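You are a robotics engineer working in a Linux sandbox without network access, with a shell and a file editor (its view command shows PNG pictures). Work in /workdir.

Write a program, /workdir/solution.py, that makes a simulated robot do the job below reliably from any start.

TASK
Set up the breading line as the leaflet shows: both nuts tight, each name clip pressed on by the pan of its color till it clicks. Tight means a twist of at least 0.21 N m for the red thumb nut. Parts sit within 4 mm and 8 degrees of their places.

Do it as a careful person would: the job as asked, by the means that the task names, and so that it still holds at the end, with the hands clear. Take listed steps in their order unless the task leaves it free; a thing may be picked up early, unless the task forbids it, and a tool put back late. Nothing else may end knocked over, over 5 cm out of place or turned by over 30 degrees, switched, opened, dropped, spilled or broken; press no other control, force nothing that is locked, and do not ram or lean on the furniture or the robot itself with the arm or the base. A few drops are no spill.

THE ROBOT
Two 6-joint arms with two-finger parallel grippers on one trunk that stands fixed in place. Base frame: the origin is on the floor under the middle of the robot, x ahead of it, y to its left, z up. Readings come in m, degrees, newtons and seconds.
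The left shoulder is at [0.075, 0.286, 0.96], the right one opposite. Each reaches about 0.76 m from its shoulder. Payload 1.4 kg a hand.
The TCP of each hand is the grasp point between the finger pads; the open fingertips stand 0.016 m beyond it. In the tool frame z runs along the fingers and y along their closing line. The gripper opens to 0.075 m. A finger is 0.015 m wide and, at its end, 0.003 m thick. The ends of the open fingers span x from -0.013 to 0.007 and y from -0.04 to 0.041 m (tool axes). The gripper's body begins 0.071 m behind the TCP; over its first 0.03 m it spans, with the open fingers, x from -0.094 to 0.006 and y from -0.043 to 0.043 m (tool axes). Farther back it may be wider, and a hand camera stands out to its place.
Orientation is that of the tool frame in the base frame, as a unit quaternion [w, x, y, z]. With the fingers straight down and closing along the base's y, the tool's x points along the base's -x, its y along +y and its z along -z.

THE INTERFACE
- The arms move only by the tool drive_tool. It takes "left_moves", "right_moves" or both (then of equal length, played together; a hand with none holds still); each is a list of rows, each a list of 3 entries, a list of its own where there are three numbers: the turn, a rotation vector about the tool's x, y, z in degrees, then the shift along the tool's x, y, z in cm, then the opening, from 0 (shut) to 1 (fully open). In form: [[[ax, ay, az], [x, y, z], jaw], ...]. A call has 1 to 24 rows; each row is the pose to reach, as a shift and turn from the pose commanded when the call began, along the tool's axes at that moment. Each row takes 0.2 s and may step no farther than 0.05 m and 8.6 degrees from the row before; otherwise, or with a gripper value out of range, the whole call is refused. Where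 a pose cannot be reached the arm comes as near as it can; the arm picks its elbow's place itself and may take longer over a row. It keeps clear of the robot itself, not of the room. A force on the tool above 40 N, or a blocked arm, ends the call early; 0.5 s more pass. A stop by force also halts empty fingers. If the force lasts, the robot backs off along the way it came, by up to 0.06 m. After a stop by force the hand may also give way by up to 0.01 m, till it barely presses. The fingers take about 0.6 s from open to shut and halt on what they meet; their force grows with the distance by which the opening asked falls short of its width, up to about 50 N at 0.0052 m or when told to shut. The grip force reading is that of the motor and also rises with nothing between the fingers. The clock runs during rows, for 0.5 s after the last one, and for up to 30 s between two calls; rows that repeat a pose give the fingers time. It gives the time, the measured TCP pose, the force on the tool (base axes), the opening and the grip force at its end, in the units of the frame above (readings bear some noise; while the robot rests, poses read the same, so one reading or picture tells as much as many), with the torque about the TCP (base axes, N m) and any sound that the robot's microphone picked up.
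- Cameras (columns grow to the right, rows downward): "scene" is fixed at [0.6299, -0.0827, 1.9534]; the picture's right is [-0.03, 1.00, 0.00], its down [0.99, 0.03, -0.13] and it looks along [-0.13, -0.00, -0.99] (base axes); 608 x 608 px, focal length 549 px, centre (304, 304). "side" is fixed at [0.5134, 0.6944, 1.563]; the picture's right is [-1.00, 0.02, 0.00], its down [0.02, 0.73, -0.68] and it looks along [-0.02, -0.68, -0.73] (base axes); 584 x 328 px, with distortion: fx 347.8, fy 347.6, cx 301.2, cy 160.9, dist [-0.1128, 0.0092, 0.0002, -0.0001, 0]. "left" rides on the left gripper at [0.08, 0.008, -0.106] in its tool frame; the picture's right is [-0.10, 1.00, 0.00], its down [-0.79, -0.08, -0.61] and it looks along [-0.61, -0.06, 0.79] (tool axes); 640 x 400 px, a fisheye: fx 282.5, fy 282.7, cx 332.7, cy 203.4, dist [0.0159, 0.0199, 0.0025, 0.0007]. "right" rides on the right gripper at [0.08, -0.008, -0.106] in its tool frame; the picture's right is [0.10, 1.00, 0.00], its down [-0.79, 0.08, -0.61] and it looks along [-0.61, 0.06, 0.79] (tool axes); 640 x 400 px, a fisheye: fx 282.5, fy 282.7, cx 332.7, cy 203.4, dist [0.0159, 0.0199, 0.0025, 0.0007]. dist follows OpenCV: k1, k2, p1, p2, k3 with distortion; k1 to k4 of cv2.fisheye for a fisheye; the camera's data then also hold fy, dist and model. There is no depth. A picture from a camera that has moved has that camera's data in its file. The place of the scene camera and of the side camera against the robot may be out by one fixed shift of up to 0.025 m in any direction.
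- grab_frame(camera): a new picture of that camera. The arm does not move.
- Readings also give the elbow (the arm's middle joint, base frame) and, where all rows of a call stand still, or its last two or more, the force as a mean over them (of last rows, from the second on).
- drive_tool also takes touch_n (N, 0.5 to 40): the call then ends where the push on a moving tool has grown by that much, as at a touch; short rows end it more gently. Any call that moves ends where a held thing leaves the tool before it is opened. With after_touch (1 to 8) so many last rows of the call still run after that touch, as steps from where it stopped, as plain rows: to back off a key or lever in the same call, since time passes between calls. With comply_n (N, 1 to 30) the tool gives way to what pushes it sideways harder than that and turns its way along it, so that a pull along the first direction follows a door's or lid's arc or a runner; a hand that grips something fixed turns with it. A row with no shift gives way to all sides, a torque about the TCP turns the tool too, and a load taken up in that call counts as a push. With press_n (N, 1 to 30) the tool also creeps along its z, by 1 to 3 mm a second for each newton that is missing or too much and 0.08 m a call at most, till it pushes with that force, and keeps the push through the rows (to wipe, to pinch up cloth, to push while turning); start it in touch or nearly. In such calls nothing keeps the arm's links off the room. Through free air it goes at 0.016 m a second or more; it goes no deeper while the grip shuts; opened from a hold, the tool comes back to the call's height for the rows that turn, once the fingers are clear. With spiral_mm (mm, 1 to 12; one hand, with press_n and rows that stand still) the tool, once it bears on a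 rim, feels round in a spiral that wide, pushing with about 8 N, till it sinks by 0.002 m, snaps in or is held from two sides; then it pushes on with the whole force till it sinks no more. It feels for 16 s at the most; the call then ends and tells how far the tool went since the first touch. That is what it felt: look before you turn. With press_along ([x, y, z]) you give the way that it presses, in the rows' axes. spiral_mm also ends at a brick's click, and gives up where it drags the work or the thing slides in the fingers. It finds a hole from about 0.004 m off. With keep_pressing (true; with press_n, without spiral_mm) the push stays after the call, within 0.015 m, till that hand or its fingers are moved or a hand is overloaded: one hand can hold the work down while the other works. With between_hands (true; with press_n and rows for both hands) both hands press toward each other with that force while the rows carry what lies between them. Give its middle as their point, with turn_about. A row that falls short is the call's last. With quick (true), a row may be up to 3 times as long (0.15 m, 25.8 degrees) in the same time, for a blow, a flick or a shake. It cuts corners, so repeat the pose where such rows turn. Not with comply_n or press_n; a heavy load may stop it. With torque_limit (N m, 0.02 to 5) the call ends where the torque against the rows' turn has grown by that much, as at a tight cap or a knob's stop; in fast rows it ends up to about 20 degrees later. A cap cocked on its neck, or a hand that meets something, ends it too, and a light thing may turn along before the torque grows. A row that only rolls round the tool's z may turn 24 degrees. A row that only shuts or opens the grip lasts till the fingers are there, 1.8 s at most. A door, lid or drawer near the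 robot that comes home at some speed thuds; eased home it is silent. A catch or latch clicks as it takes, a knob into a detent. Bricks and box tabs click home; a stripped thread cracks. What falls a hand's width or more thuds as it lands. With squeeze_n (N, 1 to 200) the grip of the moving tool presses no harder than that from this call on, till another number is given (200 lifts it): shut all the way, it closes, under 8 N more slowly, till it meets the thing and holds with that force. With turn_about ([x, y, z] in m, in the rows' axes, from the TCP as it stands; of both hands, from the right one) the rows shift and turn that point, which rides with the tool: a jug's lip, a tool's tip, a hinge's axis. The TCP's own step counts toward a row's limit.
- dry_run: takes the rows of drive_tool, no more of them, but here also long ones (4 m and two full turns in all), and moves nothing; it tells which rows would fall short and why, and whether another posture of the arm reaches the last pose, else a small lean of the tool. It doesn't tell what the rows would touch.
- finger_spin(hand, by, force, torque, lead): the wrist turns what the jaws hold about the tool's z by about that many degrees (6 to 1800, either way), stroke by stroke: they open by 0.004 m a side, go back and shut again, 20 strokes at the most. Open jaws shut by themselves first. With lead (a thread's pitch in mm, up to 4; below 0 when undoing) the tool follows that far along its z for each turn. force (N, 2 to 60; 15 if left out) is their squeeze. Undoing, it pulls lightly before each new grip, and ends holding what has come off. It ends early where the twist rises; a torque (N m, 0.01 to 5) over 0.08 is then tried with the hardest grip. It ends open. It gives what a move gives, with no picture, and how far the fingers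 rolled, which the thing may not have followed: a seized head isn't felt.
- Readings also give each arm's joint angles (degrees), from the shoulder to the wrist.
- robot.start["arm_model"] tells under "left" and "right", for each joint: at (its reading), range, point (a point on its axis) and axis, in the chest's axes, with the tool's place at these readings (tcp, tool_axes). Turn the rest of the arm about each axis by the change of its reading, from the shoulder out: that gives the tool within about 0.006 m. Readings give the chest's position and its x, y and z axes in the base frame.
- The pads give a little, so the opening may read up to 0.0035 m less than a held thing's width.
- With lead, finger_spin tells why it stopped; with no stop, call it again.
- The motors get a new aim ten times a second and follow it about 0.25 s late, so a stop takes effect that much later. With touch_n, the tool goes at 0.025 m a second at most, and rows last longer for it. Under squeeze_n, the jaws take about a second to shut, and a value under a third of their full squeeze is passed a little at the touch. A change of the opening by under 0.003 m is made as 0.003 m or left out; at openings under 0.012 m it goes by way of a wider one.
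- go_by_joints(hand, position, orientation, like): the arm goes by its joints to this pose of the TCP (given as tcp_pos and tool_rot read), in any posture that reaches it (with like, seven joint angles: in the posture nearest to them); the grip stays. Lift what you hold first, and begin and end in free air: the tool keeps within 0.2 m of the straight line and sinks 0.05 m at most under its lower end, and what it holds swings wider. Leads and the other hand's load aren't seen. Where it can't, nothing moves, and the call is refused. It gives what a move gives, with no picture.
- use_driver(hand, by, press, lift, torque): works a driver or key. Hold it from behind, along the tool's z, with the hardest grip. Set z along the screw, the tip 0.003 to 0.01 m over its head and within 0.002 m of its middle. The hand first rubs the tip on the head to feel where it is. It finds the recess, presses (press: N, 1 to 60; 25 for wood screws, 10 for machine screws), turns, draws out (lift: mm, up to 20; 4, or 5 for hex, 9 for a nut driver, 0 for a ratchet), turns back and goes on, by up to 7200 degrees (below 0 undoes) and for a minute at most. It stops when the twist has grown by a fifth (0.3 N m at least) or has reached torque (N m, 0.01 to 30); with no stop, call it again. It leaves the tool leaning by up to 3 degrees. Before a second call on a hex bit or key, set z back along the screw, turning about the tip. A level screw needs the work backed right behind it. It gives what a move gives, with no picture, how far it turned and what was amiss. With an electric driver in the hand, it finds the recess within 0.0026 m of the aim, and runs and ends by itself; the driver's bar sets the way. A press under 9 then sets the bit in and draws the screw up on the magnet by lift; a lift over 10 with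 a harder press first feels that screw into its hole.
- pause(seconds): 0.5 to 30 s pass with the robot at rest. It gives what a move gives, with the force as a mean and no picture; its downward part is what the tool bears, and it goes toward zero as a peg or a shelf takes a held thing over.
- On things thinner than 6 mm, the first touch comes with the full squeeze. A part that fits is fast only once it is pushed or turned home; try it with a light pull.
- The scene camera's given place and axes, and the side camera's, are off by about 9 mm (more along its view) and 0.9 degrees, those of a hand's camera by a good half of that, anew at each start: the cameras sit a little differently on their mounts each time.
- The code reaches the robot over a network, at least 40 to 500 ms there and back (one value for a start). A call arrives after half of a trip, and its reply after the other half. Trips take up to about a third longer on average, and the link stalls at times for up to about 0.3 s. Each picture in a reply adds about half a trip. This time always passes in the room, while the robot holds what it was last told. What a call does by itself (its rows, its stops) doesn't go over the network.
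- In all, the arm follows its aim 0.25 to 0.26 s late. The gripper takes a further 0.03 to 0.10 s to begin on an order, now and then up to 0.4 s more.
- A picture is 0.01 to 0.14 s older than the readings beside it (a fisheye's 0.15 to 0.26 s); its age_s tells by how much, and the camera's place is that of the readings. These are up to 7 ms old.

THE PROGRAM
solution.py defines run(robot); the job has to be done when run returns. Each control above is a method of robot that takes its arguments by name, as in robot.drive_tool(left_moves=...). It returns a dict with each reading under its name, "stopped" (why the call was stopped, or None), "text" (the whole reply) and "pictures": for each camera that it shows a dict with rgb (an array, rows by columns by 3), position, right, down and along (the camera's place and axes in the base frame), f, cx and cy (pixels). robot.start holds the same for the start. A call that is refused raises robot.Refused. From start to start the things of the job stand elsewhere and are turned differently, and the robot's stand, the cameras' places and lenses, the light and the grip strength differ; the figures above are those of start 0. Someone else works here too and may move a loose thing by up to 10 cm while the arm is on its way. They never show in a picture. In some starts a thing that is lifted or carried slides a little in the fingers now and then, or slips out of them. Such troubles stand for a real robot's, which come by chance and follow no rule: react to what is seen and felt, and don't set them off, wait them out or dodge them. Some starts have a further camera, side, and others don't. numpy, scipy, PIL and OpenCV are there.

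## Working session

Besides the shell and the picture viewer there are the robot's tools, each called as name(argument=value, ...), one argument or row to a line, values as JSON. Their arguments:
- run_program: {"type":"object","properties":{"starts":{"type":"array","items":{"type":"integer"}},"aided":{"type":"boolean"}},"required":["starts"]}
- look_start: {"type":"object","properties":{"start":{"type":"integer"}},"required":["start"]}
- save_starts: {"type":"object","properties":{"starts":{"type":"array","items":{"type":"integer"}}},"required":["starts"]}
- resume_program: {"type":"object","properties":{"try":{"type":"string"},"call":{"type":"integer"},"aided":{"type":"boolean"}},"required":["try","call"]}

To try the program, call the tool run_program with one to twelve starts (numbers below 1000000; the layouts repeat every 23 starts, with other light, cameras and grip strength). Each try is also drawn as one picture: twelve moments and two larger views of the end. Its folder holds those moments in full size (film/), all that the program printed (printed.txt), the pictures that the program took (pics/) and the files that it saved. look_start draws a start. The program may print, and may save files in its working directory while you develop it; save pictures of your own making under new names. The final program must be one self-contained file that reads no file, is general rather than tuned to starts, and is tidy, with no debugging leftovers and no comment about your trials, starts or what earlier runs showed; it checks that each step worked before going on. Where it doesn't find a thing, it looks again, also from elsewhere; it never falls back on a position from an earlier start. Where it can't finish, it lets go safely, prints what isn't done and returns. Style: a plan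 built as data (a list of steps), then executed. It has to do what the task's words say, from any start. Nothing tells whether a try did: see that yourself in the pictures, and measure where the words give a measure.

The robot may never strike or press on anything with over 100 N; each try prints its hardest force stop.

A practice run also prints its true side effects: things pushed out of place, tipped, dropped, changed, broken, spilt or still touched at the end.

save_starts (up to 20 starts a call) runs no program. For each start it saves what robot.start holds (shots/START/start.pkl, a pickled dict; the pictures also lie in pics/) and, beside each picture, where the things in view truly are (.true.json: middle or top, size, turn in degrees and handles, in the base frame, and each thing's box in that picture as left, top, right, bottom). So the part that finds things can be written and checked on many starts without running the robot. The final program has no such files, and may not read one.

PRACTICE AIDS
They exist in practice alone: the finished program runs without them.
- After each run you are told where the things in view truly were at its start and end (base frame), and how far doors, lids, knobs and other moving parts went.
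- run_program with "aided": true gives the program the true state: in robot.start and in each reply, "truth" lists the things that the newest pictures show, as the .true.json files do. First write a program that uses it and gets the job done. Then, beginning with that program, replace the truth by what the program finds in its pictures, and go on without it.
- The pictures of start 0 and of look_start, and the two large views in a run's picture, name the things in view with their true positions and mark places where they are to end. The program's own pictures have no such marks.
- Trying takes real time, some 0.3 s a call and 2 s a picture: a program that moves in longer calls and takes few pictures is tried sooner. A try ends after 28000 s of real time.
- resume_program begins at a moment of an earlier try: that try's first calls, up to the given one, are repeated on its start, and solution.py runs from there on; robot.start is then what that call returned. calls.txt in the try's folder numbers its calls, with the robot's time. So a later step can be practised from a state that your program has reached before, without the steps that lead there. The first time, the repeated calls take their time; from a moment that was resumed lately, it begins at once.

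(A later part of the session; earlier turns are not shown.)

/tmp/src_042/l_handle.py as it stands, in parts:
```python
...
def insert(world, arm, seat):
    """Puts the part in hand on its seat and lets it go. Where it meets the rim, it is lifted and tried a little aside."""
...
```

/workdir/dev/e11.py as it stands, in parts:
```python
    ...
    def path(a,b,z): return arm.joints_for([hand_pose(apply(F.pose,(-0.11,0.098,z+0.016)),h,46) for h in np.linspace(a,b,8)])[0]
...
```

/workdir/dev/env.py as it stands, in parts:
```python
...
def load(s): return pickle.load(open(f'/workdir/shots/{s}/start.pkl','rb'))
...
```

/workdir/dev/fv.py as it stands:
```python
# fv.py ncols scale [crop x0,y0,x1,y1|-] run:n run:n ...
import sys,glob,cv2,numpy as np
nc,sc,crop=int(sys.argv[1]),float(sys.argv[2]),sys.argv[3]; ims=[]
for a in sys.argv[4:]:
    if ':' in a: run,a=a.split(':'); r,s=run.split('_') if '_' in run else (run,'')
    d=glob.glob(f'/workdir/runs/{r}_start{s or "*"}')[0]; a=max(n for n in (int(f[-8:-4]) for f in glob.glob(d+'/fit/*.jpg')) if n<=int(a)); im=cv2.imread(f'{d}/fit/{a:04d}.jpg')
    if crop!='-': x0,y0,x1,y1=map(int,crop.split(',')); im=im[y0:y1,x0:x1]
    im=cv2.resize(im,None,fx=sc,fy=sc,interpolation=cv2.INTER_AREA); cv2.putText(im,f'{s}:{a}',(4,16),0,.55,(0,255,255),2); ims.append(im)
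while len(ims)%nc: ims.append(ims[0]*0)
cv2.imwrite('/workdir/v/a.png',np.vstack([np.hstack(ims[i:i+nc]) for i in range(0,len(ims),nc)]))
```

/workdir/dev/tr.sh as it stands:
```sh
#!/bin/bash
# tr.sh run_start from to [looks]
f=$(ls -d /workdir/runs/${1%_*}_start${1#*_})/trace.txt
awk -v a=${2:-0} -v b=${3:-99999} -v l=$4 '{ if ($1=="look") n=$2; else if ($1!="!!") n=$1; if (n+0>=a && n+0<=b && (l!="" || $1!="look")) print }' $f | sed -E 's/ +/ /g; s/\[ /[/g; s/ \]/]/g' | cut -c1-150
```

```bash
cd /workdir && for s in 117 120 124 127 131 134 126; do echo == $s; dev/tr.sh 042_$s 0 9999 | awk '/move/{p=($0~/grid|bridge/ && $0~/seat/)} p' | grep -v pick | sed -E 's/^ ?[0-9]+ [0-9]+s //' | cut -c1-110; done
```

```text
== 117
move draining grid right p20 h2 t0 cost 1.4 seat
close_in -> draining grid (-1.4 0.7 z63.6 yaw-179.8 tilt0.3) 0.74/273 TRUE(-2 3 z65 yaw-180 tilt0)
let_go draining grid (-0.8 1.6 z18.2 yaw179.9 tilt0.3) 0.72/88 TRUE(-1 4 z20 yaw-180 tilt1)
let_go -> draining grid (-0.9 1.2 z12.9 yaw-179.7 tilt0.7) 0.68/202 TRUE(-1 4 z15 yaw-180 tilt0)
move sifting grid right p41 h2 t0 cost 9.7 seat
close_in -> sifting grid (-104.2 0.9 z64.9 yaw-179.7 tilt0.7) 0.60/398 TRUE(-104 3 z67 yaw-180 tilt1)
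let_go sifting grid (-105.0 -1.2 z22.2 yaw-179.6 tilt0.4) 0.46/15 TRUE(-106 1 z25 yaw-179 tilt0)
let_go -> sifting grid (-105.8 -0.7 z12.1 yaw-179.9 tilt0.4) 0.63/107 TRUE(-106 2 z15 yaw-179 tilt0)
move bridge 1 right p28 h0 t0 cost 0.6 seat
close_in -> bridge 1 (51.9 0.4 z66.7 yaw-0.1 tilt0.5) 0.75/118 TRUE(53 1 z65 yaw0 tilt1)
let_go bridge 1 (52.3 0.9 z51.0 yaw0.0 tilt0.4) 0.77/113 TRUE(53 2 z50 yaw0 tilt0)
let_go -> bridge 1 (52.2 0.7 z50.8 yaw0.0 tilt0.1) 0.70/140 TRUE(53 2 z50 yaw0 tilt0)
move bridge 2 right p41 h0 t0 cost 7.0 seat
close_in -> bridge 2 (-52.5 1.7 z63.6 yaw-180.0 tilt0.7) 0.69/110 TRUE(-53 2 z62 yaw0 tilt1)
let_go bridge 2 (-50.9 4.2 z51.3 yaw179.6 tilt0.8) 0.68/90 TRUE(-50 4 z50 yaw0 tilt1)
let_go -> bridge 2 (-50.7 3.9 z50.1 yaw179.6 tilt0.3) 0.68/140 TRUE(-50 4 z50 yaw0 tilt0)
!! Trouble in 'set the drip bridges over the joints': the bridge 2 does not sit right
recover 
recover -> 0.89 0.79 0.83 0.72
move bridge 2 left p20 h0 t0 cost 0.3 seat
close_in -> bridge 2 (-53.0 1.3 z63.2 yaw-179.9 tilt0.5) 0.66/112 TRUE(-53 2 z61 yaw0 tilt1)
let_go bridge 2 (-51.2 1.8 z53.0 yaw180.0 tilt0.7) 0.69/114 TRUE(-52 2 z51 yaw0 tilt1)
let_go -> bridge 2 (-51.2 1.8 z50.7 yaw179.7 tilt1.1) 0.58/135 TRUE(-52 3 z50 yaw0 tilt0)
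== 120
move draining grid right p28 h0 t0 cost 1.0 seat
close_in -> draining grid (0.0 2.2 z63.9 yaw-0.0 tilt0.0) 0.55/278 TRUE(-0 -1 z66 yaw0 tilt0)
let_go draining grid (-2.9 4.5 z17.9 yaw-0.2 tilt0.4) 0.48/61 TRUE(-2 0 z20 yaw0 tilt1)
let_go -> draining grid (-2.8 1.7 z11.9 yaw-0.3 tilt0.9) 0.52/218 TRUE(-2 0 z15 yaw0 tilt0)
move sifting grid right p35 h1 t0 cost 8.5 seat
close_in -> sifting grid (-106.6 0.9 z64.6 yaw-0.7 tilt1.4) 0.70/745 TRUE(-98 -1 z63 yaw-2 tilt2)
let_go sifting grid (-107.9 -0.5 z22.0 yaw0.7 tilt0.5) 0.38/232 TRUE(-100 -2 z22 yaw-1 tilt2)
let_go -> sifting grid (-107.7 -2.1 z14.9 yaw2.5 tilt1.7) 0.50/382 TRUE(-101 -3 z15 yaw0 tilt0)
move bridge 2 right p20 h0 t0 cost 0.8 seat
close_in -> bridge 2 (52.5 0.6 z64.4 yaw-179.9 tilt0.6) 0.64/118 TRUE(53 -1 z63 yaw1 tilt1)
let_go bridge 2 (51.6 0.6 z51.4 yaw179.9 tilt0.2) 0.65/118 TRUE(52 -1 z50 yaw0 tilt1)
let_go -> bridge 2 (51.9 0.4 z49.9 yaw-179.9 tilt0.4) 0.53/132 TRUE(53 -1 z50 yaw1 tilt0)
move bridge 1 right p35 h0 t0 cost 4.7 seat
close_in -> bridge 1 (-52.7 1.3 z68.4 yaw0.0 tilt0.2) 0.54/118 TRUE(-53 -2 z68 yaw-179 tilt0)
let_go bridge 1 (-52.2 0.9 z50.6 yaw-0.0 tilt0.2) 0.55/106 TRUE(-52 -2 z50 yaw-179 tilt0)
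let_go -> bridge 1 (-51.8 -1.4 z50.3 yaw0.1 tilt0.2) 0.53/131 TRUE(-51 -3 z50 yaw-179 tilt0)
== 124
move draining grid right p20 h2 t0 cost 0.8 seat
close_in -> draining grid (-0.8 -0.3 z66.1 yaw-179.9 tilt0.6) 0.70/263 TRUE(-1 3 z67 yaw0 tilt1)
let_go draining grid (-0.9 1.9 z14.6 yaw179.9 tilt0.4) 0.66/71 TRUE(-1 5 z16 yaw0 tilt0)
let_go -> draining grid (-1.0 1.5 z13.7 yaw-179.8 tilt0.6) 0.61/223 TRUE(-1 5 z15 yaw0 tilt0)
move sifting grid right p35 h3 t0 cost 8.5 seat
close_in -> sifting grid (-106.4 -0.6 z63.6 yaw-179.8 tilt0.5) 0.78/721 TRUE(-108 -1 z65 yaw-180 tilt0)
let_go sifting grid (-105.5 -0.7 z32.3 yaw-179.9 tilt0.4) 0.76/454 TRUE(-106 -1 z35 yaw-180 tilt0)
let_go -> sifting grid (-104.3 -1.5 z13.9 yaw-179.9 tilt1.7) 0.76/259 TRUE(-106 -1 z15 yaw-180 tilt0)
move bridge 1 right p20 h0 t0 cost 0.8 seat
close_in -> bridge 1 (51.7 -1.1 z60.3 yaw179.7 tilt1.1) 0.74/117 TRUE(52 -0 z57 yaw0 tilt2)
let_go bridge 1 (53.5 2.4 z51.7 yaw179.7 tilt0.5) 0.72/113 TRUE(55 3 z50 yaw0 tilt1)
let_go -> bridge 1 (53.3 2.1 z50.8 yaw179.8 tilt0.2) 0.65/130 TRUE(55 3 z50 yaw0 tilt0)
move bridge 2 right p28 h0 t0 cost 2.6 seat
close_in -> bridge 2 (-53.4 -0.2 z64.0 yaw180.0 tilt0.7) 0.66/117 TRUE(-54 0 z61 yaw-180 tilt1)
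let_go bridge 2 (-53.8 1.3 z53.1 yaw-180.0 tilt0.6) 0.59/117 TRUE(-54 2 z51 yaw-180 tilt1)
let_go -> bridge 2 (-53.6 1.2 z50.3 yaw-179.9 tilt0.1) 0.63/126 TRUE(-54 2 z50 yaw-180 tilt0)
== 127
move draining grid right p20 h2 t0 cost 0.7 seat
close_in -> draining grid (-0.1 0.5 z64.6 yaw-180.0 tilt0.3) 0.65/303 TRUE(1 2 z67 yaw0 tilt0)
let_go draining grid (1.0 -0.1 z16.3 yaw179.9 tilt0.1) 0.59/93 TRUE(1 1 z18 yaw0 tilt1)
let_go -> draining grid (0.9 1.2 z12.5 yaw179.9 tilt1.1) 0.54/219 TRUE(1 1 z15 yaw0 tilt0)
move sifting grid right p28 h2 t0 cost 1.1 seat
!! Trouble in 'lay the grids in their pans': the sifting grid is not where it was expected
recover 
recover -> 0.75 0.76 0.76 0.37 0.86 0.88 0.83
move sifting grid right p35 h0 t0 cost 3.3 seat
close_in -> sifting grid (-104.7 0.4 z67.5 yaw179.9 tilt0.8) 0.52/753 TRUE(-104 8 z67 yaw0 tilt1)
let_go sifting grid (-104.7 0.1 z14.5 yaw179.5 tilt0.3) 0.47/733 TRUE(-102 7 z15 yaw0 tilt1)
let_go -> sifting grid (-102.5 2.8 z14.5 yaw-179.7 tilt0.7) 0.58/709 TRUE(-102 6 z15 yaw0 tilt0)
move bridge 1 right p10 h0 t0 cost 0.6 seat
close_in -> bridge 1 (53.6 0.0 z63.4 yaw-0.3 tilt0.8) 0.68/149 TRUE(53 -1 z60 yaw-180 tilt2)
let_go bridge 1 (52.2 1.7 z54.6 yaw-0.3 tilt0.4) 0.69/150 TRUE(52 1 z52 yaw-180 tilt1)
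let_go -> bridge 1 (51.9 1.4 z51.0 yaw-0.2 tilt0.4) 0.67/159 TRUE(52 1 z50 yaw-180 tilt0)
move bridge 2 right p28 h1 t0 cost 3.3 seat
!! Trouble in 'set the drip bridges over the joints': the bridge 2 is not where it was expected
recover 
recover -> 0.76 0.74 0.87 0.88 0.83
move bridge 2 right p28 h0 t15 cost 4.3 seat
close_in -> bridge 2 (-54.0 0.6 z65.4 yaw-179.9 tilt0.4) 0.56/121 TRUE(-54 1 z64 yaw-180 tilt1)
next_offset -> [-0.5 3.] after [0. 0. 6.6] TRUE(-54 2 z55 yaw-180 tilt1)
close_in -> bridge 2 (-54.0 5.3 z64.1 yaw179.9 tilt0.7) 0.56/122 TRUE(-54 5 z63 yaw-180 tilt1)
next_offset -> [0.5 -3.] after [-0.5 3. 6.6] TRUE(-54 5 z55 yaw-180 tilt0)
close_in -> bridge 2 (-51.8 -3.3 z61.8 yaw179.6 tilt0.9) 0.58/123 TRUE(-52 -3 z60 yaw179 tilt1)
let_go bridge 2 (-50.7 -2.8 z52.3 yaw180.0 tilt0.2) 0.56/112 TRUE(-51 -3 z51 yaw-180 tilt0)
let_go -> bridge 2 (-50.6 -3.6 z51.1 yaw179.8 tilt0.4) 0.62/167 TRUE(-51 -3 z50 yaw-180 tilt0)
!! Trouble in 'set the drip bridges over the joints': the bridge 2 does not sit right
recover 
recover -> 0.76 0.87 0.88 0.83
move bridge 2 right p10 h0 t0 cost 0.7 seat
close_in -> bridge 2 (-53.3 1.2 z64.7 yaw180.0 tilt0.1) 0.65/148 TRUE(-54 1 z63 yaw-180 tilt0)
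let_go bridge 2 (-54.4 3.0 z54.2 yaw179.9 tilt0.8) 0.66/148 TRUE(-54 3 z52 yaw-180 tilt1)
let_go -> bridge 2 (-54.2 3.0 z50.9 yaw179.9 tilt0.4) 0.68/162 TRUE(-54 3 z50 yaw-180 tilt0)
move sifting grid left p10 h2 t0 cost 0.6 seat
close_in -> sifting grid (-105.0 2.0 z65.5 yaw-179.9 tilt0.1) 0.51/423 TRUE(-104 4 z66 yaw0 tilt0)
let_go sifting grid (-103.0 1.6 z14.1 yaw-180.0 tilt0.3) 0.58/164 TRUE(-102 3 z15 yaw0 tilt0)
let_go -> sifting grid (-102.9 1.2 z14.0 yaw-179.9 tilt1.0) 0.55/384 TRUE(-102 4 z15 yaw0 tilt0)
== 131
move draining grid right p20 h2 t0 cost 0.3 seat
close_in -> draining grid (0.5 0.7 z64.8 yaw179.6 tilt0.6) 0.75/269 TRUE(1 5 z65 yaw-180 tilt0)
let_go draining grid (1.8 0.4 z16.2 yaw179.9 tilt0.0) 0.76/85 TRUE(2 5 z16 yaw-180 tilt1)
let_go -> draining grid (1.8 0.5 z14.8 yaw-179.8 tilt0.9) 0.69/202 TRUE(2 5 z15 yaw-180 tilt0)
move sifting grid right p28 h0 t0 cost 1.1 seat
close_in -> sifting grid (-105.8 0.7 z62.1 yaw-0.0 tilt0.7) 0.66/411 TRUE(-106 6 z62 yaw0 tilt0)
let_go sifting grid (-103.7 -0.2 z14.9 yaw-0.1 tilt0.4) 0.60/64 TRUE(-104 6 z15 yaw0 tilt0)
let_go -> sifting grid (-104.2 -1.6 z15.0 yaw-0.0 tilt0.7) 0.77/259 TRUE(-104 6 z15 yaw0 tilt0)
move bridge 2 right p10 h0 t0 cost 0.2 seat
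close_in -> bridge 2 (52.2 1.3 z64.2 yaw179.8 tilt0.6) 0.72/106 TRUE(52 1 z62 yaw0 tilt1)
let_go bridge 2 (53.5 1.8 z53.1 yaw179.7 tilt0.5) 0.78/104 TRUE(54 2 z51 yaw0 tilt0)
let_go -> bridge 2 (53.5 1.3 z50.3 yaw179.7 tilt0.4) 0.70/119 TRUE(53 1 z50 yaw0 tilt0)
move bridge 1 right p20 h0 t0 cost 0.7 seat
close_in -> bridge 1 (-54.5 1.7 z69.5 yaw179.9 tilt0.6) 0.70/111 TRUE(-55 2 z69 yaw179 tilt1)
let_go bridge 1 (-53.4 1.8 z51.9 yaw-179.8 tilt0.6) 0.72/109 TRUE(-53 3 z51 yaw-180 tilt1)
let_go -> bridge 1 (-53.5 1.7 z50.4 yaw-179.8 tilt0.9) 0.71/129 TRUE(-53 3 z50 yaw-180 tilt0)
== 134
move sifting grid right p10 h2 t0 cost 0.5 seat
close_in -> sifting grid (-104.2 -0.7 z67.8 yaw0.0 tilt0.1) 0.61/417 TRUE(-104 -1 z70 yaw0 tilt1)
let_go sifting grid (-106.2 1.0 z13.8 yaw-0.1 tilt0.2) 0.70/163 TRUE(-106 1 z16 yaw0 tilt1)
let_go -> sifting grid (-105.9 -0.4 z12.3 yaw0.1 tilt0.3) 0.68/381 TRUE(-106 1 z15 yaw0 tilt0)
move draining grid right p20 h0 t0 cost 3.2 seat
close_in -> draining grid (1.0 -1.5 z62.0 yaw0.2 tilt1.1) 0.65/513 TRUE(2 -3 z62 yaw-180 tilt2)
let_go draining grid (-2.1 -2.5 z13.8 yaw-0.4 tilt0.3) 0.54/513 TRUE(-1 -4 z15 yaw179 tilt0)
let_go -> draining grid (-2.2 -2.4 z13.8 yaw-0.5 tilt0.3) 0.57/509 TRUE(-1 -4 z15 yaw179 tilt0)
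move bridge 1 right p20 h0 t0 cost 0.7 seat
close_in -> bridge 1 (-51.7 1.1 z62.6 yaw0.5 tilt0.8) 0.71/113 TRUE(-52 2 z62 yaw0 tilt1)
let_go bridge 1 (-52.2 -1.1 z50.5 yaw-0.2 tilt0.1) 0.75/50 TRUE(-53 -1 z50 yaw-1 tilt0)
let_go -> bridge 1 (-52.2 -1.3 z49.6 yaw-0.3 tilt0.7) 0.66/128 TRUE(-53 -1 z50 yaw-1 tilt0)
move bridge 2 left p20 h0 t0 cost 2.2 seat
close_in -> bridge 2 (51.8 -2.2 z64.5 yaw180.0 tilt0.1) 0.71/110 TRUE(52 -1 z62 yaw-1 tilt1)
let_go bridge 2 (52.0 -2.1 z51.6 yaw179.9 tilt0.4) 0.73/58 TRUE(52 -1 z50 yaw-1 tilt1)
let_go -> bridge 2 (51.8 -1.6 z49.9 yaw179.7 tilt0.4) 0.59/112 TRUE(52 -1 z50 yaw-1 tilt0)
move sifting grid right p0 h2 t0 cost 0.5 seat
close_in -> sifting grid (-104.2 -1.5 z65.4 yaw0.0 tilt0.6) 0.67/338 TRUE(-104 -2 z67 yaw0 tilt1)
let_go sifting grid (-104.2 -0.4 z16.8 yaw0.0 tilt0.3) 0.60/201 TRUE(-104 -1 z19 yaw0 tilt1)
let_go -> sifting grid (-104.2 -2.0 z13.0 yaw0.1 tilt0.5) 0.59/376 TRUE(-104 -1 z15 yaw0 tilt0)
look_down_on -> wh:0.92/157:1,1,0 ye:0.85/98:1,1,0 or:0.84/129:1,2,0 gu:0.74/322:0,1,1 si:0.55/683:1,-1,0 dr:0
look_down_on -> wh:0.88/114:1,1,0 ye:0.78/80:1,1,0 or:0.71/152:1,2,0 gu:0.58/292:0,1,1 si:0.57/276:1,-1,0 dr:0
look_down_on -> wh:0.89/121:1,1,0 ye:0.75/112:1,1,0 or:0.68/127:1,2,0 gu:0.62/344:0,1,1 si:0.54/438:1,-1,1 dr:
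end
== 126
move draining grid right p28 h3 t0 cost 3.1 seat
close_in -> draining grid (-0.8 -1.4 z62.8 yaw-179.7 tilt0.9) 0.68/584 TRUE(-0 -2 z65 yaw-179 tilt1)
let_go draining grid (-1.1 -1.3 z21.5 yaw180.0 tilt0.4) 0.68/300 TRUE(-0 -2 z24 yaw-179 tilt0)
let_go -> draining grid (-1.6 -1.8 z11.0 yaw179.8 tilt0.4) 0.73/305 TRUE(-0 -3 z15 yaw-179 tilt0)
move sifting grid right p35 h2 t0 cost 7.8 seat
!! Trouble in 'lay the grids in their pans': the fingers do not get round the sifting grid
recover 
recover -> 0.73 0.81 0.81 0.82 0.82 0.90 0.68
move sifting grid left p0 h2 t0 cost 0.4 seat
close_in -> sifting grid (-104.2 2.2 z64.8 yaw-179.9 tilt0.6) 0.74/379 TRUE(-105 2 z66 yaw0 tilt1)
let_go sifting grid (-105.1 -2.1 z14.8 yaw179.8 tilt0.2) 0.74/203 TRUE(-105 -3 z16 yaw0 tilt1)
let_go -> sifting grid (-105.0 -2.5 z13.8 yaw179.6 tilt0.3) 0.73/400 TRUE(-105 -3 z15 yaw0 tilt0)
move bridge 2 right p20 h0 t0 cost 1.0 seat
close_in -> bridge 2 (52.5 1.4 z62.9 yaw-0.1 tilt0.5) 0.76/107 TRUE(52 1 z62 yaw0 tilt1)
let_go bridge 2 (52.7 -0.0 z50.5 yaw0.3 tilt0.4) 0.77/101 TRUE(53 -1 z50 yaw1 tilt0)
let_go -> bridge 2 (52.6 0.1 z50.0 yaw0.3 tilt0.8) 0.69/125 TRUE(53 -1 z50 yaw1 tilt0)
move bridge 1 right p35 h0 t0 cost 2.9 seat
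close_in -> bridge 1 (-53.1 1.0 z64.4 yaw-179.8 tilt0.0) 0.67/114 TRUE(-53 -1 z64 yaw1 tilt0)
let_go bridge 1 (-53.8 2.1 z55.0 yaw-179.8 tilt0.3) 0.64/115 TRUE(-54 0 z54 yaw1 tilt0)
let_go -> bridge 1 (-53.7 1.1 z50.6 yaw-179.9 tilt0.7) 0.66/136 TRUE(-54 0 z50 yaw1 tilt0)
```

```bash
cd /workdir && for s in 131 120 127; do echo == $s; dev/tr.sh 042_$s 0 9999 l | awk '/move/{p=($0~/grid/ && $0~/seat/)} p' | head -32| cut -c1-120; done
```

```text
== 131
 924 2518s move draining grid right p20 h2 t0 cost 0.3 seat
 look 926 [0.6 -0.9 -1.1 0.6 -0.4 -0.1] frame 0.71/35 draining grid 0.77/396
 look 928 [0.4 -1.1 -0.3 0.5 -0.3 -0.1] frame 0.77/30 draining grid 0.75/371
 look 930 [1. -0.6 0.4 0.2 -0.4 -0.1] frame 0.79/23 draining grid 0.70/321
 look 933 [0.2 -0.4 0.2 0.3 -0.2 -0.] frame 0.78/28 draining grid 0.74/268
 933 2540s pick -> open 3.2 off [0.1 -0.7 1.8 -0.3 0.1 -0.1] 0.74/268
 look 936 [0.6 0.5 0.2 -0.4 -0.2 0.4] frame 0.74/449 draining grid 0.72/268
 look 938 [1.3 -1.3 0. -0.3 -0.2 0.2] frame 0.73/451 draining grid 0.74/268
 look 941 [0.7 -1.1 0.1 -0.3 -0.1 0.1] frame 0.70/480 draining grid 0.75/269
 941 2558s close_in -> draining grid (0.5 0.7 z64.8 yaw179.6 tilt0.6) 0.75/269 TRUE(1 5 z65 yaw-180 tilt0)
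 look 944 [1.4 -1.9 1.1 -0.3 -0.1 -0.1] frame 0.70/521 draining grid 0.76/85
 944 2565s let_go draining grid (1.8 0.4 z16.2 yaw179.9 tilt0.0) 0.76/85 TRUE(2 5 z16 yaw-180 tilt1)
 look 948 [-0. -0.4 -0.2 -0.3 -0.1 0.2] frame 0.72/557 draining grid 0.69/202
 948 2571s let_go -> draining grid (1.8 0.5 z14.8 yaw-179.8 tilt0.9) 0.69/202 TRUE(2 5 z15 yaw-180 tilt0)
 976 2634s move sifting grid right p28 h0 t0 cost 1.1 seat
 look 979 [2.4 0.6 1.2 0.6 -0.1 0.2] frame 0.71/14 sifting grid 0.77/584
 look 981 [1.1 1.2 1.1 0.5 -0. 0.3] frame 0.73/16 sifting grid 0.74/462
 look 985 [0.9 1.9 1.4 0.4 -0.1 0.3] frame 0.76/15 sifting grid 0.71/457
 look 991 [0.5 0.7 0.6 0.4 -0.1 0.2] frame 0.64/20 sifting grid 0.70/414
 991 2665s pick -> open 2.9 off [-0. 0.8 -0.4 0.5 0.3 0.3] 0.70/414
 look 994 [-1.9 0.3 -1.4 -0.5 -0.3 0.5] frame 0.75/290 sifting grid 0.65/411
 look 996 [0.9 -1.2 -1.3 -0.4 -0.3 0.1] frame 0.76/278 sifting grid 0.65/412
 look 999 [1.2 -1.1 -1.2 -0.3 -0.2 -0.] frame 0.76/271 sifting grid 0.66/411
 999 2684s close_in -> sifting grid (-105.8 0.7 z62.1 yaw-0.0 tilt0.7) 0.66/411 TRUE(-106 6 z62 yaw0 tilt0)
 look 1002 [2.7 -2.3 0.4 -0.3 -0.2 -0.2] frame 0.70/369 sifting grid 0.60/64
1002 2690s let_go sifting grid (-103.7 -0.2 z14.9 yaw-0.1 tilt0.4) 0.60/64 TRUE(-104 6 z15 yaw0 tilt0)
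 look 1006 [0.5 -0.8 -1. -0.3 -0.2 -0.] frame 0.73/305 sifting grid 0.77/259
1006 2696s let_go -> sifting grid (-104.2 -1.6 z15.0 yaw-0.0 tilt0.7) 0.77/259 TRUE(-104 6 z15 yaw0 tilt0)
== 120
1011 2674s move draining grid right p28 h0 t0 cost 1.0 seat
 look 1016 [4. 1. 0.3 0.4 -0.9 0.6] frame 0.50/97 draining grid 0.58/423
 look 1019 [1. -0.2 1.2 0.2 -0.5 0.3] frame 0.45/98 draining grid 0.53/323
 look 1022 [1.3 -0.3 0.9 0.2 -0.2 0.3] frame 0.50/96 draining grid 0.51/318
 look 1025 [3.3 -0.6 0.6 0.2 -0.4 0.4] frame 0.45/93 draining grid 0.52/281
1025 2708s pick -> open 3.0 off [0. -0.4 -1. -0.3 -0. 0.2] 0.52/281
 look 1028 [-6.3 2.6 -2.6 -0.3 -0.1 0.2] frame 0.56/428 draining grid 0.55/280
 look 1032 [-3.8 1.4 -2.3 -0.3 -0.1 0.] frame 0.56/355 draining grid 0.54/280
 look 1037 [-2. 0.5 -2. -0.3 -0.1 -0.1] frame 0.56/347 draining grid 0.54/279
 look 1039 [-1.1 -0.1 -2. -0.3 -0. -0.2] frame 0.55/371 draining grid 0.55/278
1039 2740s close_in -> draining grid (0.0 2.2 z63.9 yaw-0.0 tilt0.0) 0.55/278 TRUE(-0 -1 z66 yaw0 tilt0)
 look 1042 [2.3 -0.1 -1.1 -0. -0.1 -0.3] frame 0.56/369 draining grid 0.48/61
1042 2746s let_go draining grid (-2.9 4.5 z17.9 yaw-0.2 tilt0.4) 0.48/61 TRUE(-2 0 z20 yaw0 tilt1)
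 look 1046 [-0.2 0.2 -1.5 -0.1 -0.2 -0.1] frame 0.59/332 draining grid 0.52/218
1046 2752s let_go -> draining grid (-2.8 1.7 z11.9 yaw-0.3 tilt0.9) 0.52/218 TRUE(-2 0 z15 yaw0 tilt0)
1078 2826s move sifting grid right p35 h1 t0 cost 8.5 seat
 look 1081 [3.5 -0.1 4. 0.2 0.7 1.9] frame 0.58/12 sifting grid 0.75/780
 look 1084 [1.9 2.7 -0.6 0.1 -0.9 0.3] frame 0.70/9 sifting grid 0.52/759
 look 1093 [1.6 1.7 -1.9 -0.4 -0.6 0.5] frame 0.60/8 sifting grid 0.48/747
 look 1097 [2. 2. -0. 0.1 -0.3 0.4] frame 0.74/8 sifting grid 0.51/741
1097 2868s pick -> open 21.2 off [0.8 -0.5 1. 0. 6.1 1.2] 0.51/741
 look 1100 [-1.5 2. -1. -0.4 0.1 -0.7] frame 0.42/68 sifting grid 0.60/741
 look 1103 [-1.3 1.5 -0.9 -0.3 0.1 -0.4] frame 0.44/73 sifting grid 0.69/739
 look 1105 [-1.1 0.6 -0.5 -0.4 0.1 -0.2] frame 0.45/74 sifting grid 0.70/745
1105 2888s close_in -> sifting grid (-106.6 0.9 z64.6 yaw-0.7 tilt1.4) 0.70/745 TRUE(-98 -1 z63 yaw-2 tilt2)
 look 1108 [1. -0.6 0.2 -0.3 -0. -0.3] frame 0.34/73 sifting grid 0.38/232
1108 2895s let_go sifting grid (-107.9 -0.5 z22.0 yaw0.7 tilt0.5) 0.38/232 TRUE(-100 -2 z22 yaw-1 tilt2)
 look 1112 [-0.4 -0.4 -0.1 -0.6 -0.1 0.] frame 0.42/79 sifting grid 0.50/382
1112 2901s let_go -> sifting grid (-107.7 -2.1 z14.9 yaw2.5 tilt1.7) 0.50/382 TRUE(-101 -3 z15 yaw0 tilt0)
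== 127
1035 2598s move draining grid right p20 h2 t0 cost 0.7 seat
 look 1037 [2.4 -0.9 1.7 -0.3 -0.4 0.] frame 0.52/28 draining grid 0.64/442
 look 1041 [1.3 -0.1 1.4 -0.1 -0.2 0.] frame 0.55/29 draining grid 0.62/392
 look 1043 [1.2 0.3 0.9 -0.2 -0.2 0.1] frame 0.57/21 draining grid 0.56/340
 look 1046 [1. 0.2 1.1 -0.2 -0.2 0.1] frame 0.55/27 draining grid 0.60/304
1046 2622s pick -> open 3.0 off [0. -1.2 0.7 -0.1 0.2 -0.] 0.60/304
 look 1049 [-1.2 -1.9 -0.7 -0.6 0.3 0.] frame 0.63/473 draining grid 0.64/302
 look 1051 [-0.3 -2.3 -0.6 -0.5 0.3 -0.1] frame 0.59/452 draining grid 0.64/303
 look 1053 [-0.6 -1.5 -0.5 -0.5 0.2 -0.1] frame 0.61/454 draining grid 0.65/303
1053 2639s close_in -> draining grid (-0.1 0.5 z64.6 yaw-180.0 tilt0.3) 0.65/303 TRUE(1 2 z67 yaw0 tilt0)
 look 1056 [0.6 -2.2 0.2 -0.4 0.2 -0.2] frame 0.56/462 draining grid 0.59/93
1056 2645s let_go draining grid (1.0 -0.1 z16.3 yaw179.9 tilt0.1) 0.59/93 TRUE(1 1 z18 yaw0 tilt1)
 look 1060 [-0.7 -0.9 -0.1 -0.4 0.2 -0.1] frame 0.58/460 draining grid 0.54/219
1060 2651s let_go -> draining grid (0.9 1.2 z12.5 yaw179.9 tilt1.1) 0.54/219 TRUE(1 1 z15 yaw0 tilt0)
1093 2721s move sifting grid right p28 h2 t0 cost 1.1 seat
 look 1096 [0.7 2.2 2.5 0.5 -0.3 0.7] frame 0.00/0 sifting grid 0.23/551
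!! Trouble in 'lay the grids in their pans': the sifting grid is not where it was expected
1096 2730s recover 
1102 2743s recover -> 0.75 0.76 0.76 0.37 0.86 0.88 0.83
1102 2743s move sifting grid right p35 h0 t0 cost 3.3 seat
 look 1105 [4.2 0.1 -5.3 -0.5 -1.1 -0.4] frame 0.00/0 sifting grid 0.59/690
 look 1110 [1.6 -1.8 -1.6 -0.2 -0.4 0.8] frame 0.00/0 sifting grid 0.45/711
 look 1119 [1.4 -1.5 -1.6 -0.7 -0.5 0.8] frame 0.00/0 sifting grid 0.39/793
 look 1128 [0.7 -2. -0.5 -0. -0.3 0.6] frame 0.00/0 sifting grid 0.57/751
1128 2802s pick -> open 3.0 off [-0.2 0. 1.4 -3.2 -0.6 0.2] 0.57/751
 look 1131 [-1.3 -2.5 -1.3 -0.7 0.4 -0.3] frame 0.80/54 sifting grid 0.52/766
 look 1134 [-1.1 -2.2 -1. -0.6 0.3 -0.2] frame 0.85/79 sifting grid 0.52/753
1134 2818s close_in -> sifting grid (-104.7 0.4 z67.5 yaw179.9 tilt0.8) 0.52/753 TRUE(-104 8 z67 yaw0 tilt1)
 look 1137 [0.5 -1.4 -0.7 -0.8 0.3 -0.8] frame 0.50/17 sifting grid 0.47/733
1137 2825s let_go sifting grid (-104.7 0.1 z14.5 yaw179.5 tilt0.3) 0.47/733 TRUE(-102 7 z15 yaw0 tilt1)
 look 1141 [-1.5 -3. -0.4 -0.4 0.3 0.1] frame 0.74/59 sifting grid 0.58/709
1141 2831s let_go -> sifting grid (-102.5 2.8 z14.5 yaw-179.7 tilt0.7) 0.58/709 TRUE(-102 6 z15 yaw0 tilt0)
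```

```bash
cd /workdir && python dev/fv.py 2 0.7 - 042_131:933 042_131:941 042_131:991 042_131:999 042_131:1006 042_120:1105
```

```text
(no output)
```

View /workdir/v/a.png

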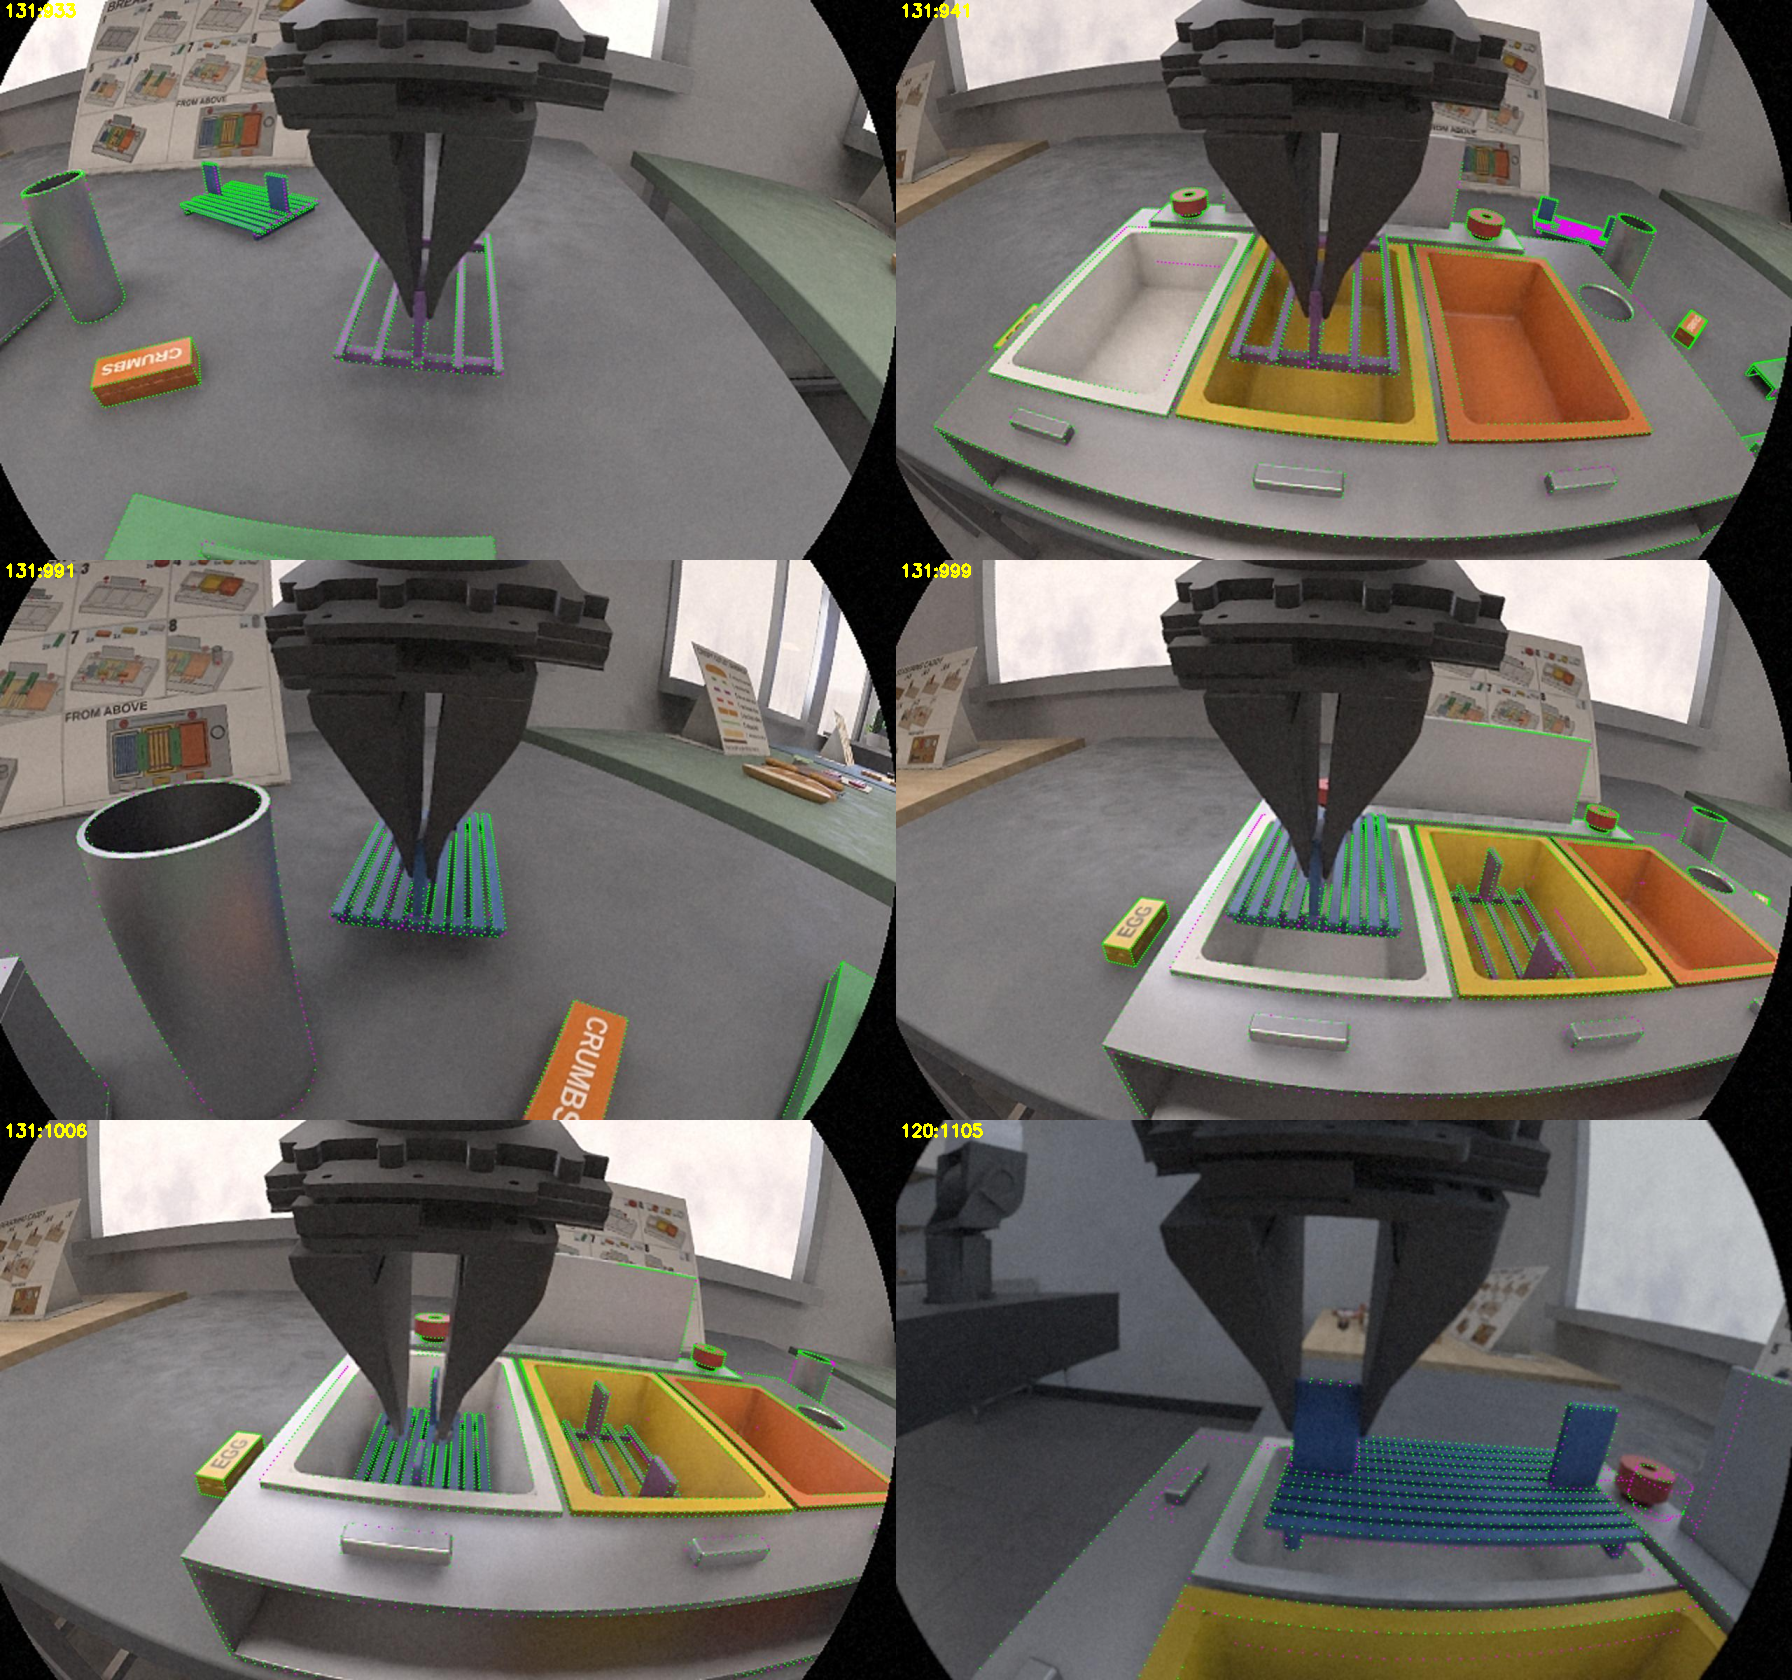

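```bash
cd /workdir && cat dev/offline.py && python - <<'E'
import sys; sys.path.insert(0,'dev')
import pickle,cv2,numpy as np
def pic(run,n):
    st,log=pickle.load(open(f'/workdir/runs/{run}/log.pkl','rb')); log=[l for l in log if l[0]!='note']
    p=list(log[n-1][2]['pictures'].values())[0]; im=cv2.imdecode(p['rgb'],1)
    return (255*(im[::-1,::-1,::-1]/255.)**.7).astype('u1')
a=pic('042_start131',999)[215:285,225:375]; b=pic('042_start120',1105)[195:330,250:550]; c=pic('042_start131',941)[215:285,225:375]
f=cv2.imread('runs/042_start131/fit/0999.jpg')[430:570,450:750]; g=cv2.imread('runs/042_start131/fit/0941.jpg')[430:570,450:750]
R=lambda im,s:cv2.resize(im,None,fx=s,fy=s,interpolation=cv2.INTER_CUBIC)
cv2.imwrite('v/a.png',np.vstack([np.hstack([R(a,5),R(c,5)]),np.hstack([R(f,2.5),R(g,2.5)]),R(b,5)]))
E
```

```text
exec(open('/workdir/dev/env.py').read())
LEAF=pickle.load(open('/workdir/leaf.pkl','rb'))
def truth_world(s):
    st=load(s); R=Fake(st); W=World(R); th=truth(s)
    for p in W.parts.values():
        o=[o for o in th if o['name']==tname(p.name)][0]; th.remove(o); p.pose=true_pose(o)
    W.leaflet=LEAF[s%23]
    return W
def _restore(world,st):
    arms={a.hand:a for a in world.arms}; vars(world).update(st['world'])
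    for n,d in st['parts'].items():
        p=world.parts[n]; vars(p).update(d); p.holder=arms.get(p.holder); p.seat=None if p.seat is None else SEATS[p.seat]
    for h,d in st['arms'].items():
        a=arms[h]; vars(a).update(d); a.load=world.parts.get(a.load)
def rundir(t): return glob.glob(f'/workdir/runs/{t}*')[0]
def state_world(t,mark):
    d=rundir(t); S,L=pickle.load(open(d+'/states.pkl','rb')); st=pickle.load(open(d+'/log.pkl','rb'))[0]
    W=World(Fake(load(0))); _restore(W,pickle.loads(S[mark][1] if isinstance(mark,str) else [l for l in L if l[0]==abs(mark)][0][3 if mark>0 else 2])); return W
def pictures(t,n0=None):
    d=rundir(t); st,log=pickle.load(open(d+'/log.pkl','rb')); total=len(open(d+'/calls.txt').read().strip().split('\n')); n=total-sum(l[0]!='note' for l in log); P={}
    for name,k,r in log:
        if name=='note': continue
        n+=1
        if name=='grab_frame': P[n]=list(r['pictures'].values())[0]; P[n]['rgb']=cv2.imdecode(P[n]['rgb'],1)
    return P
```

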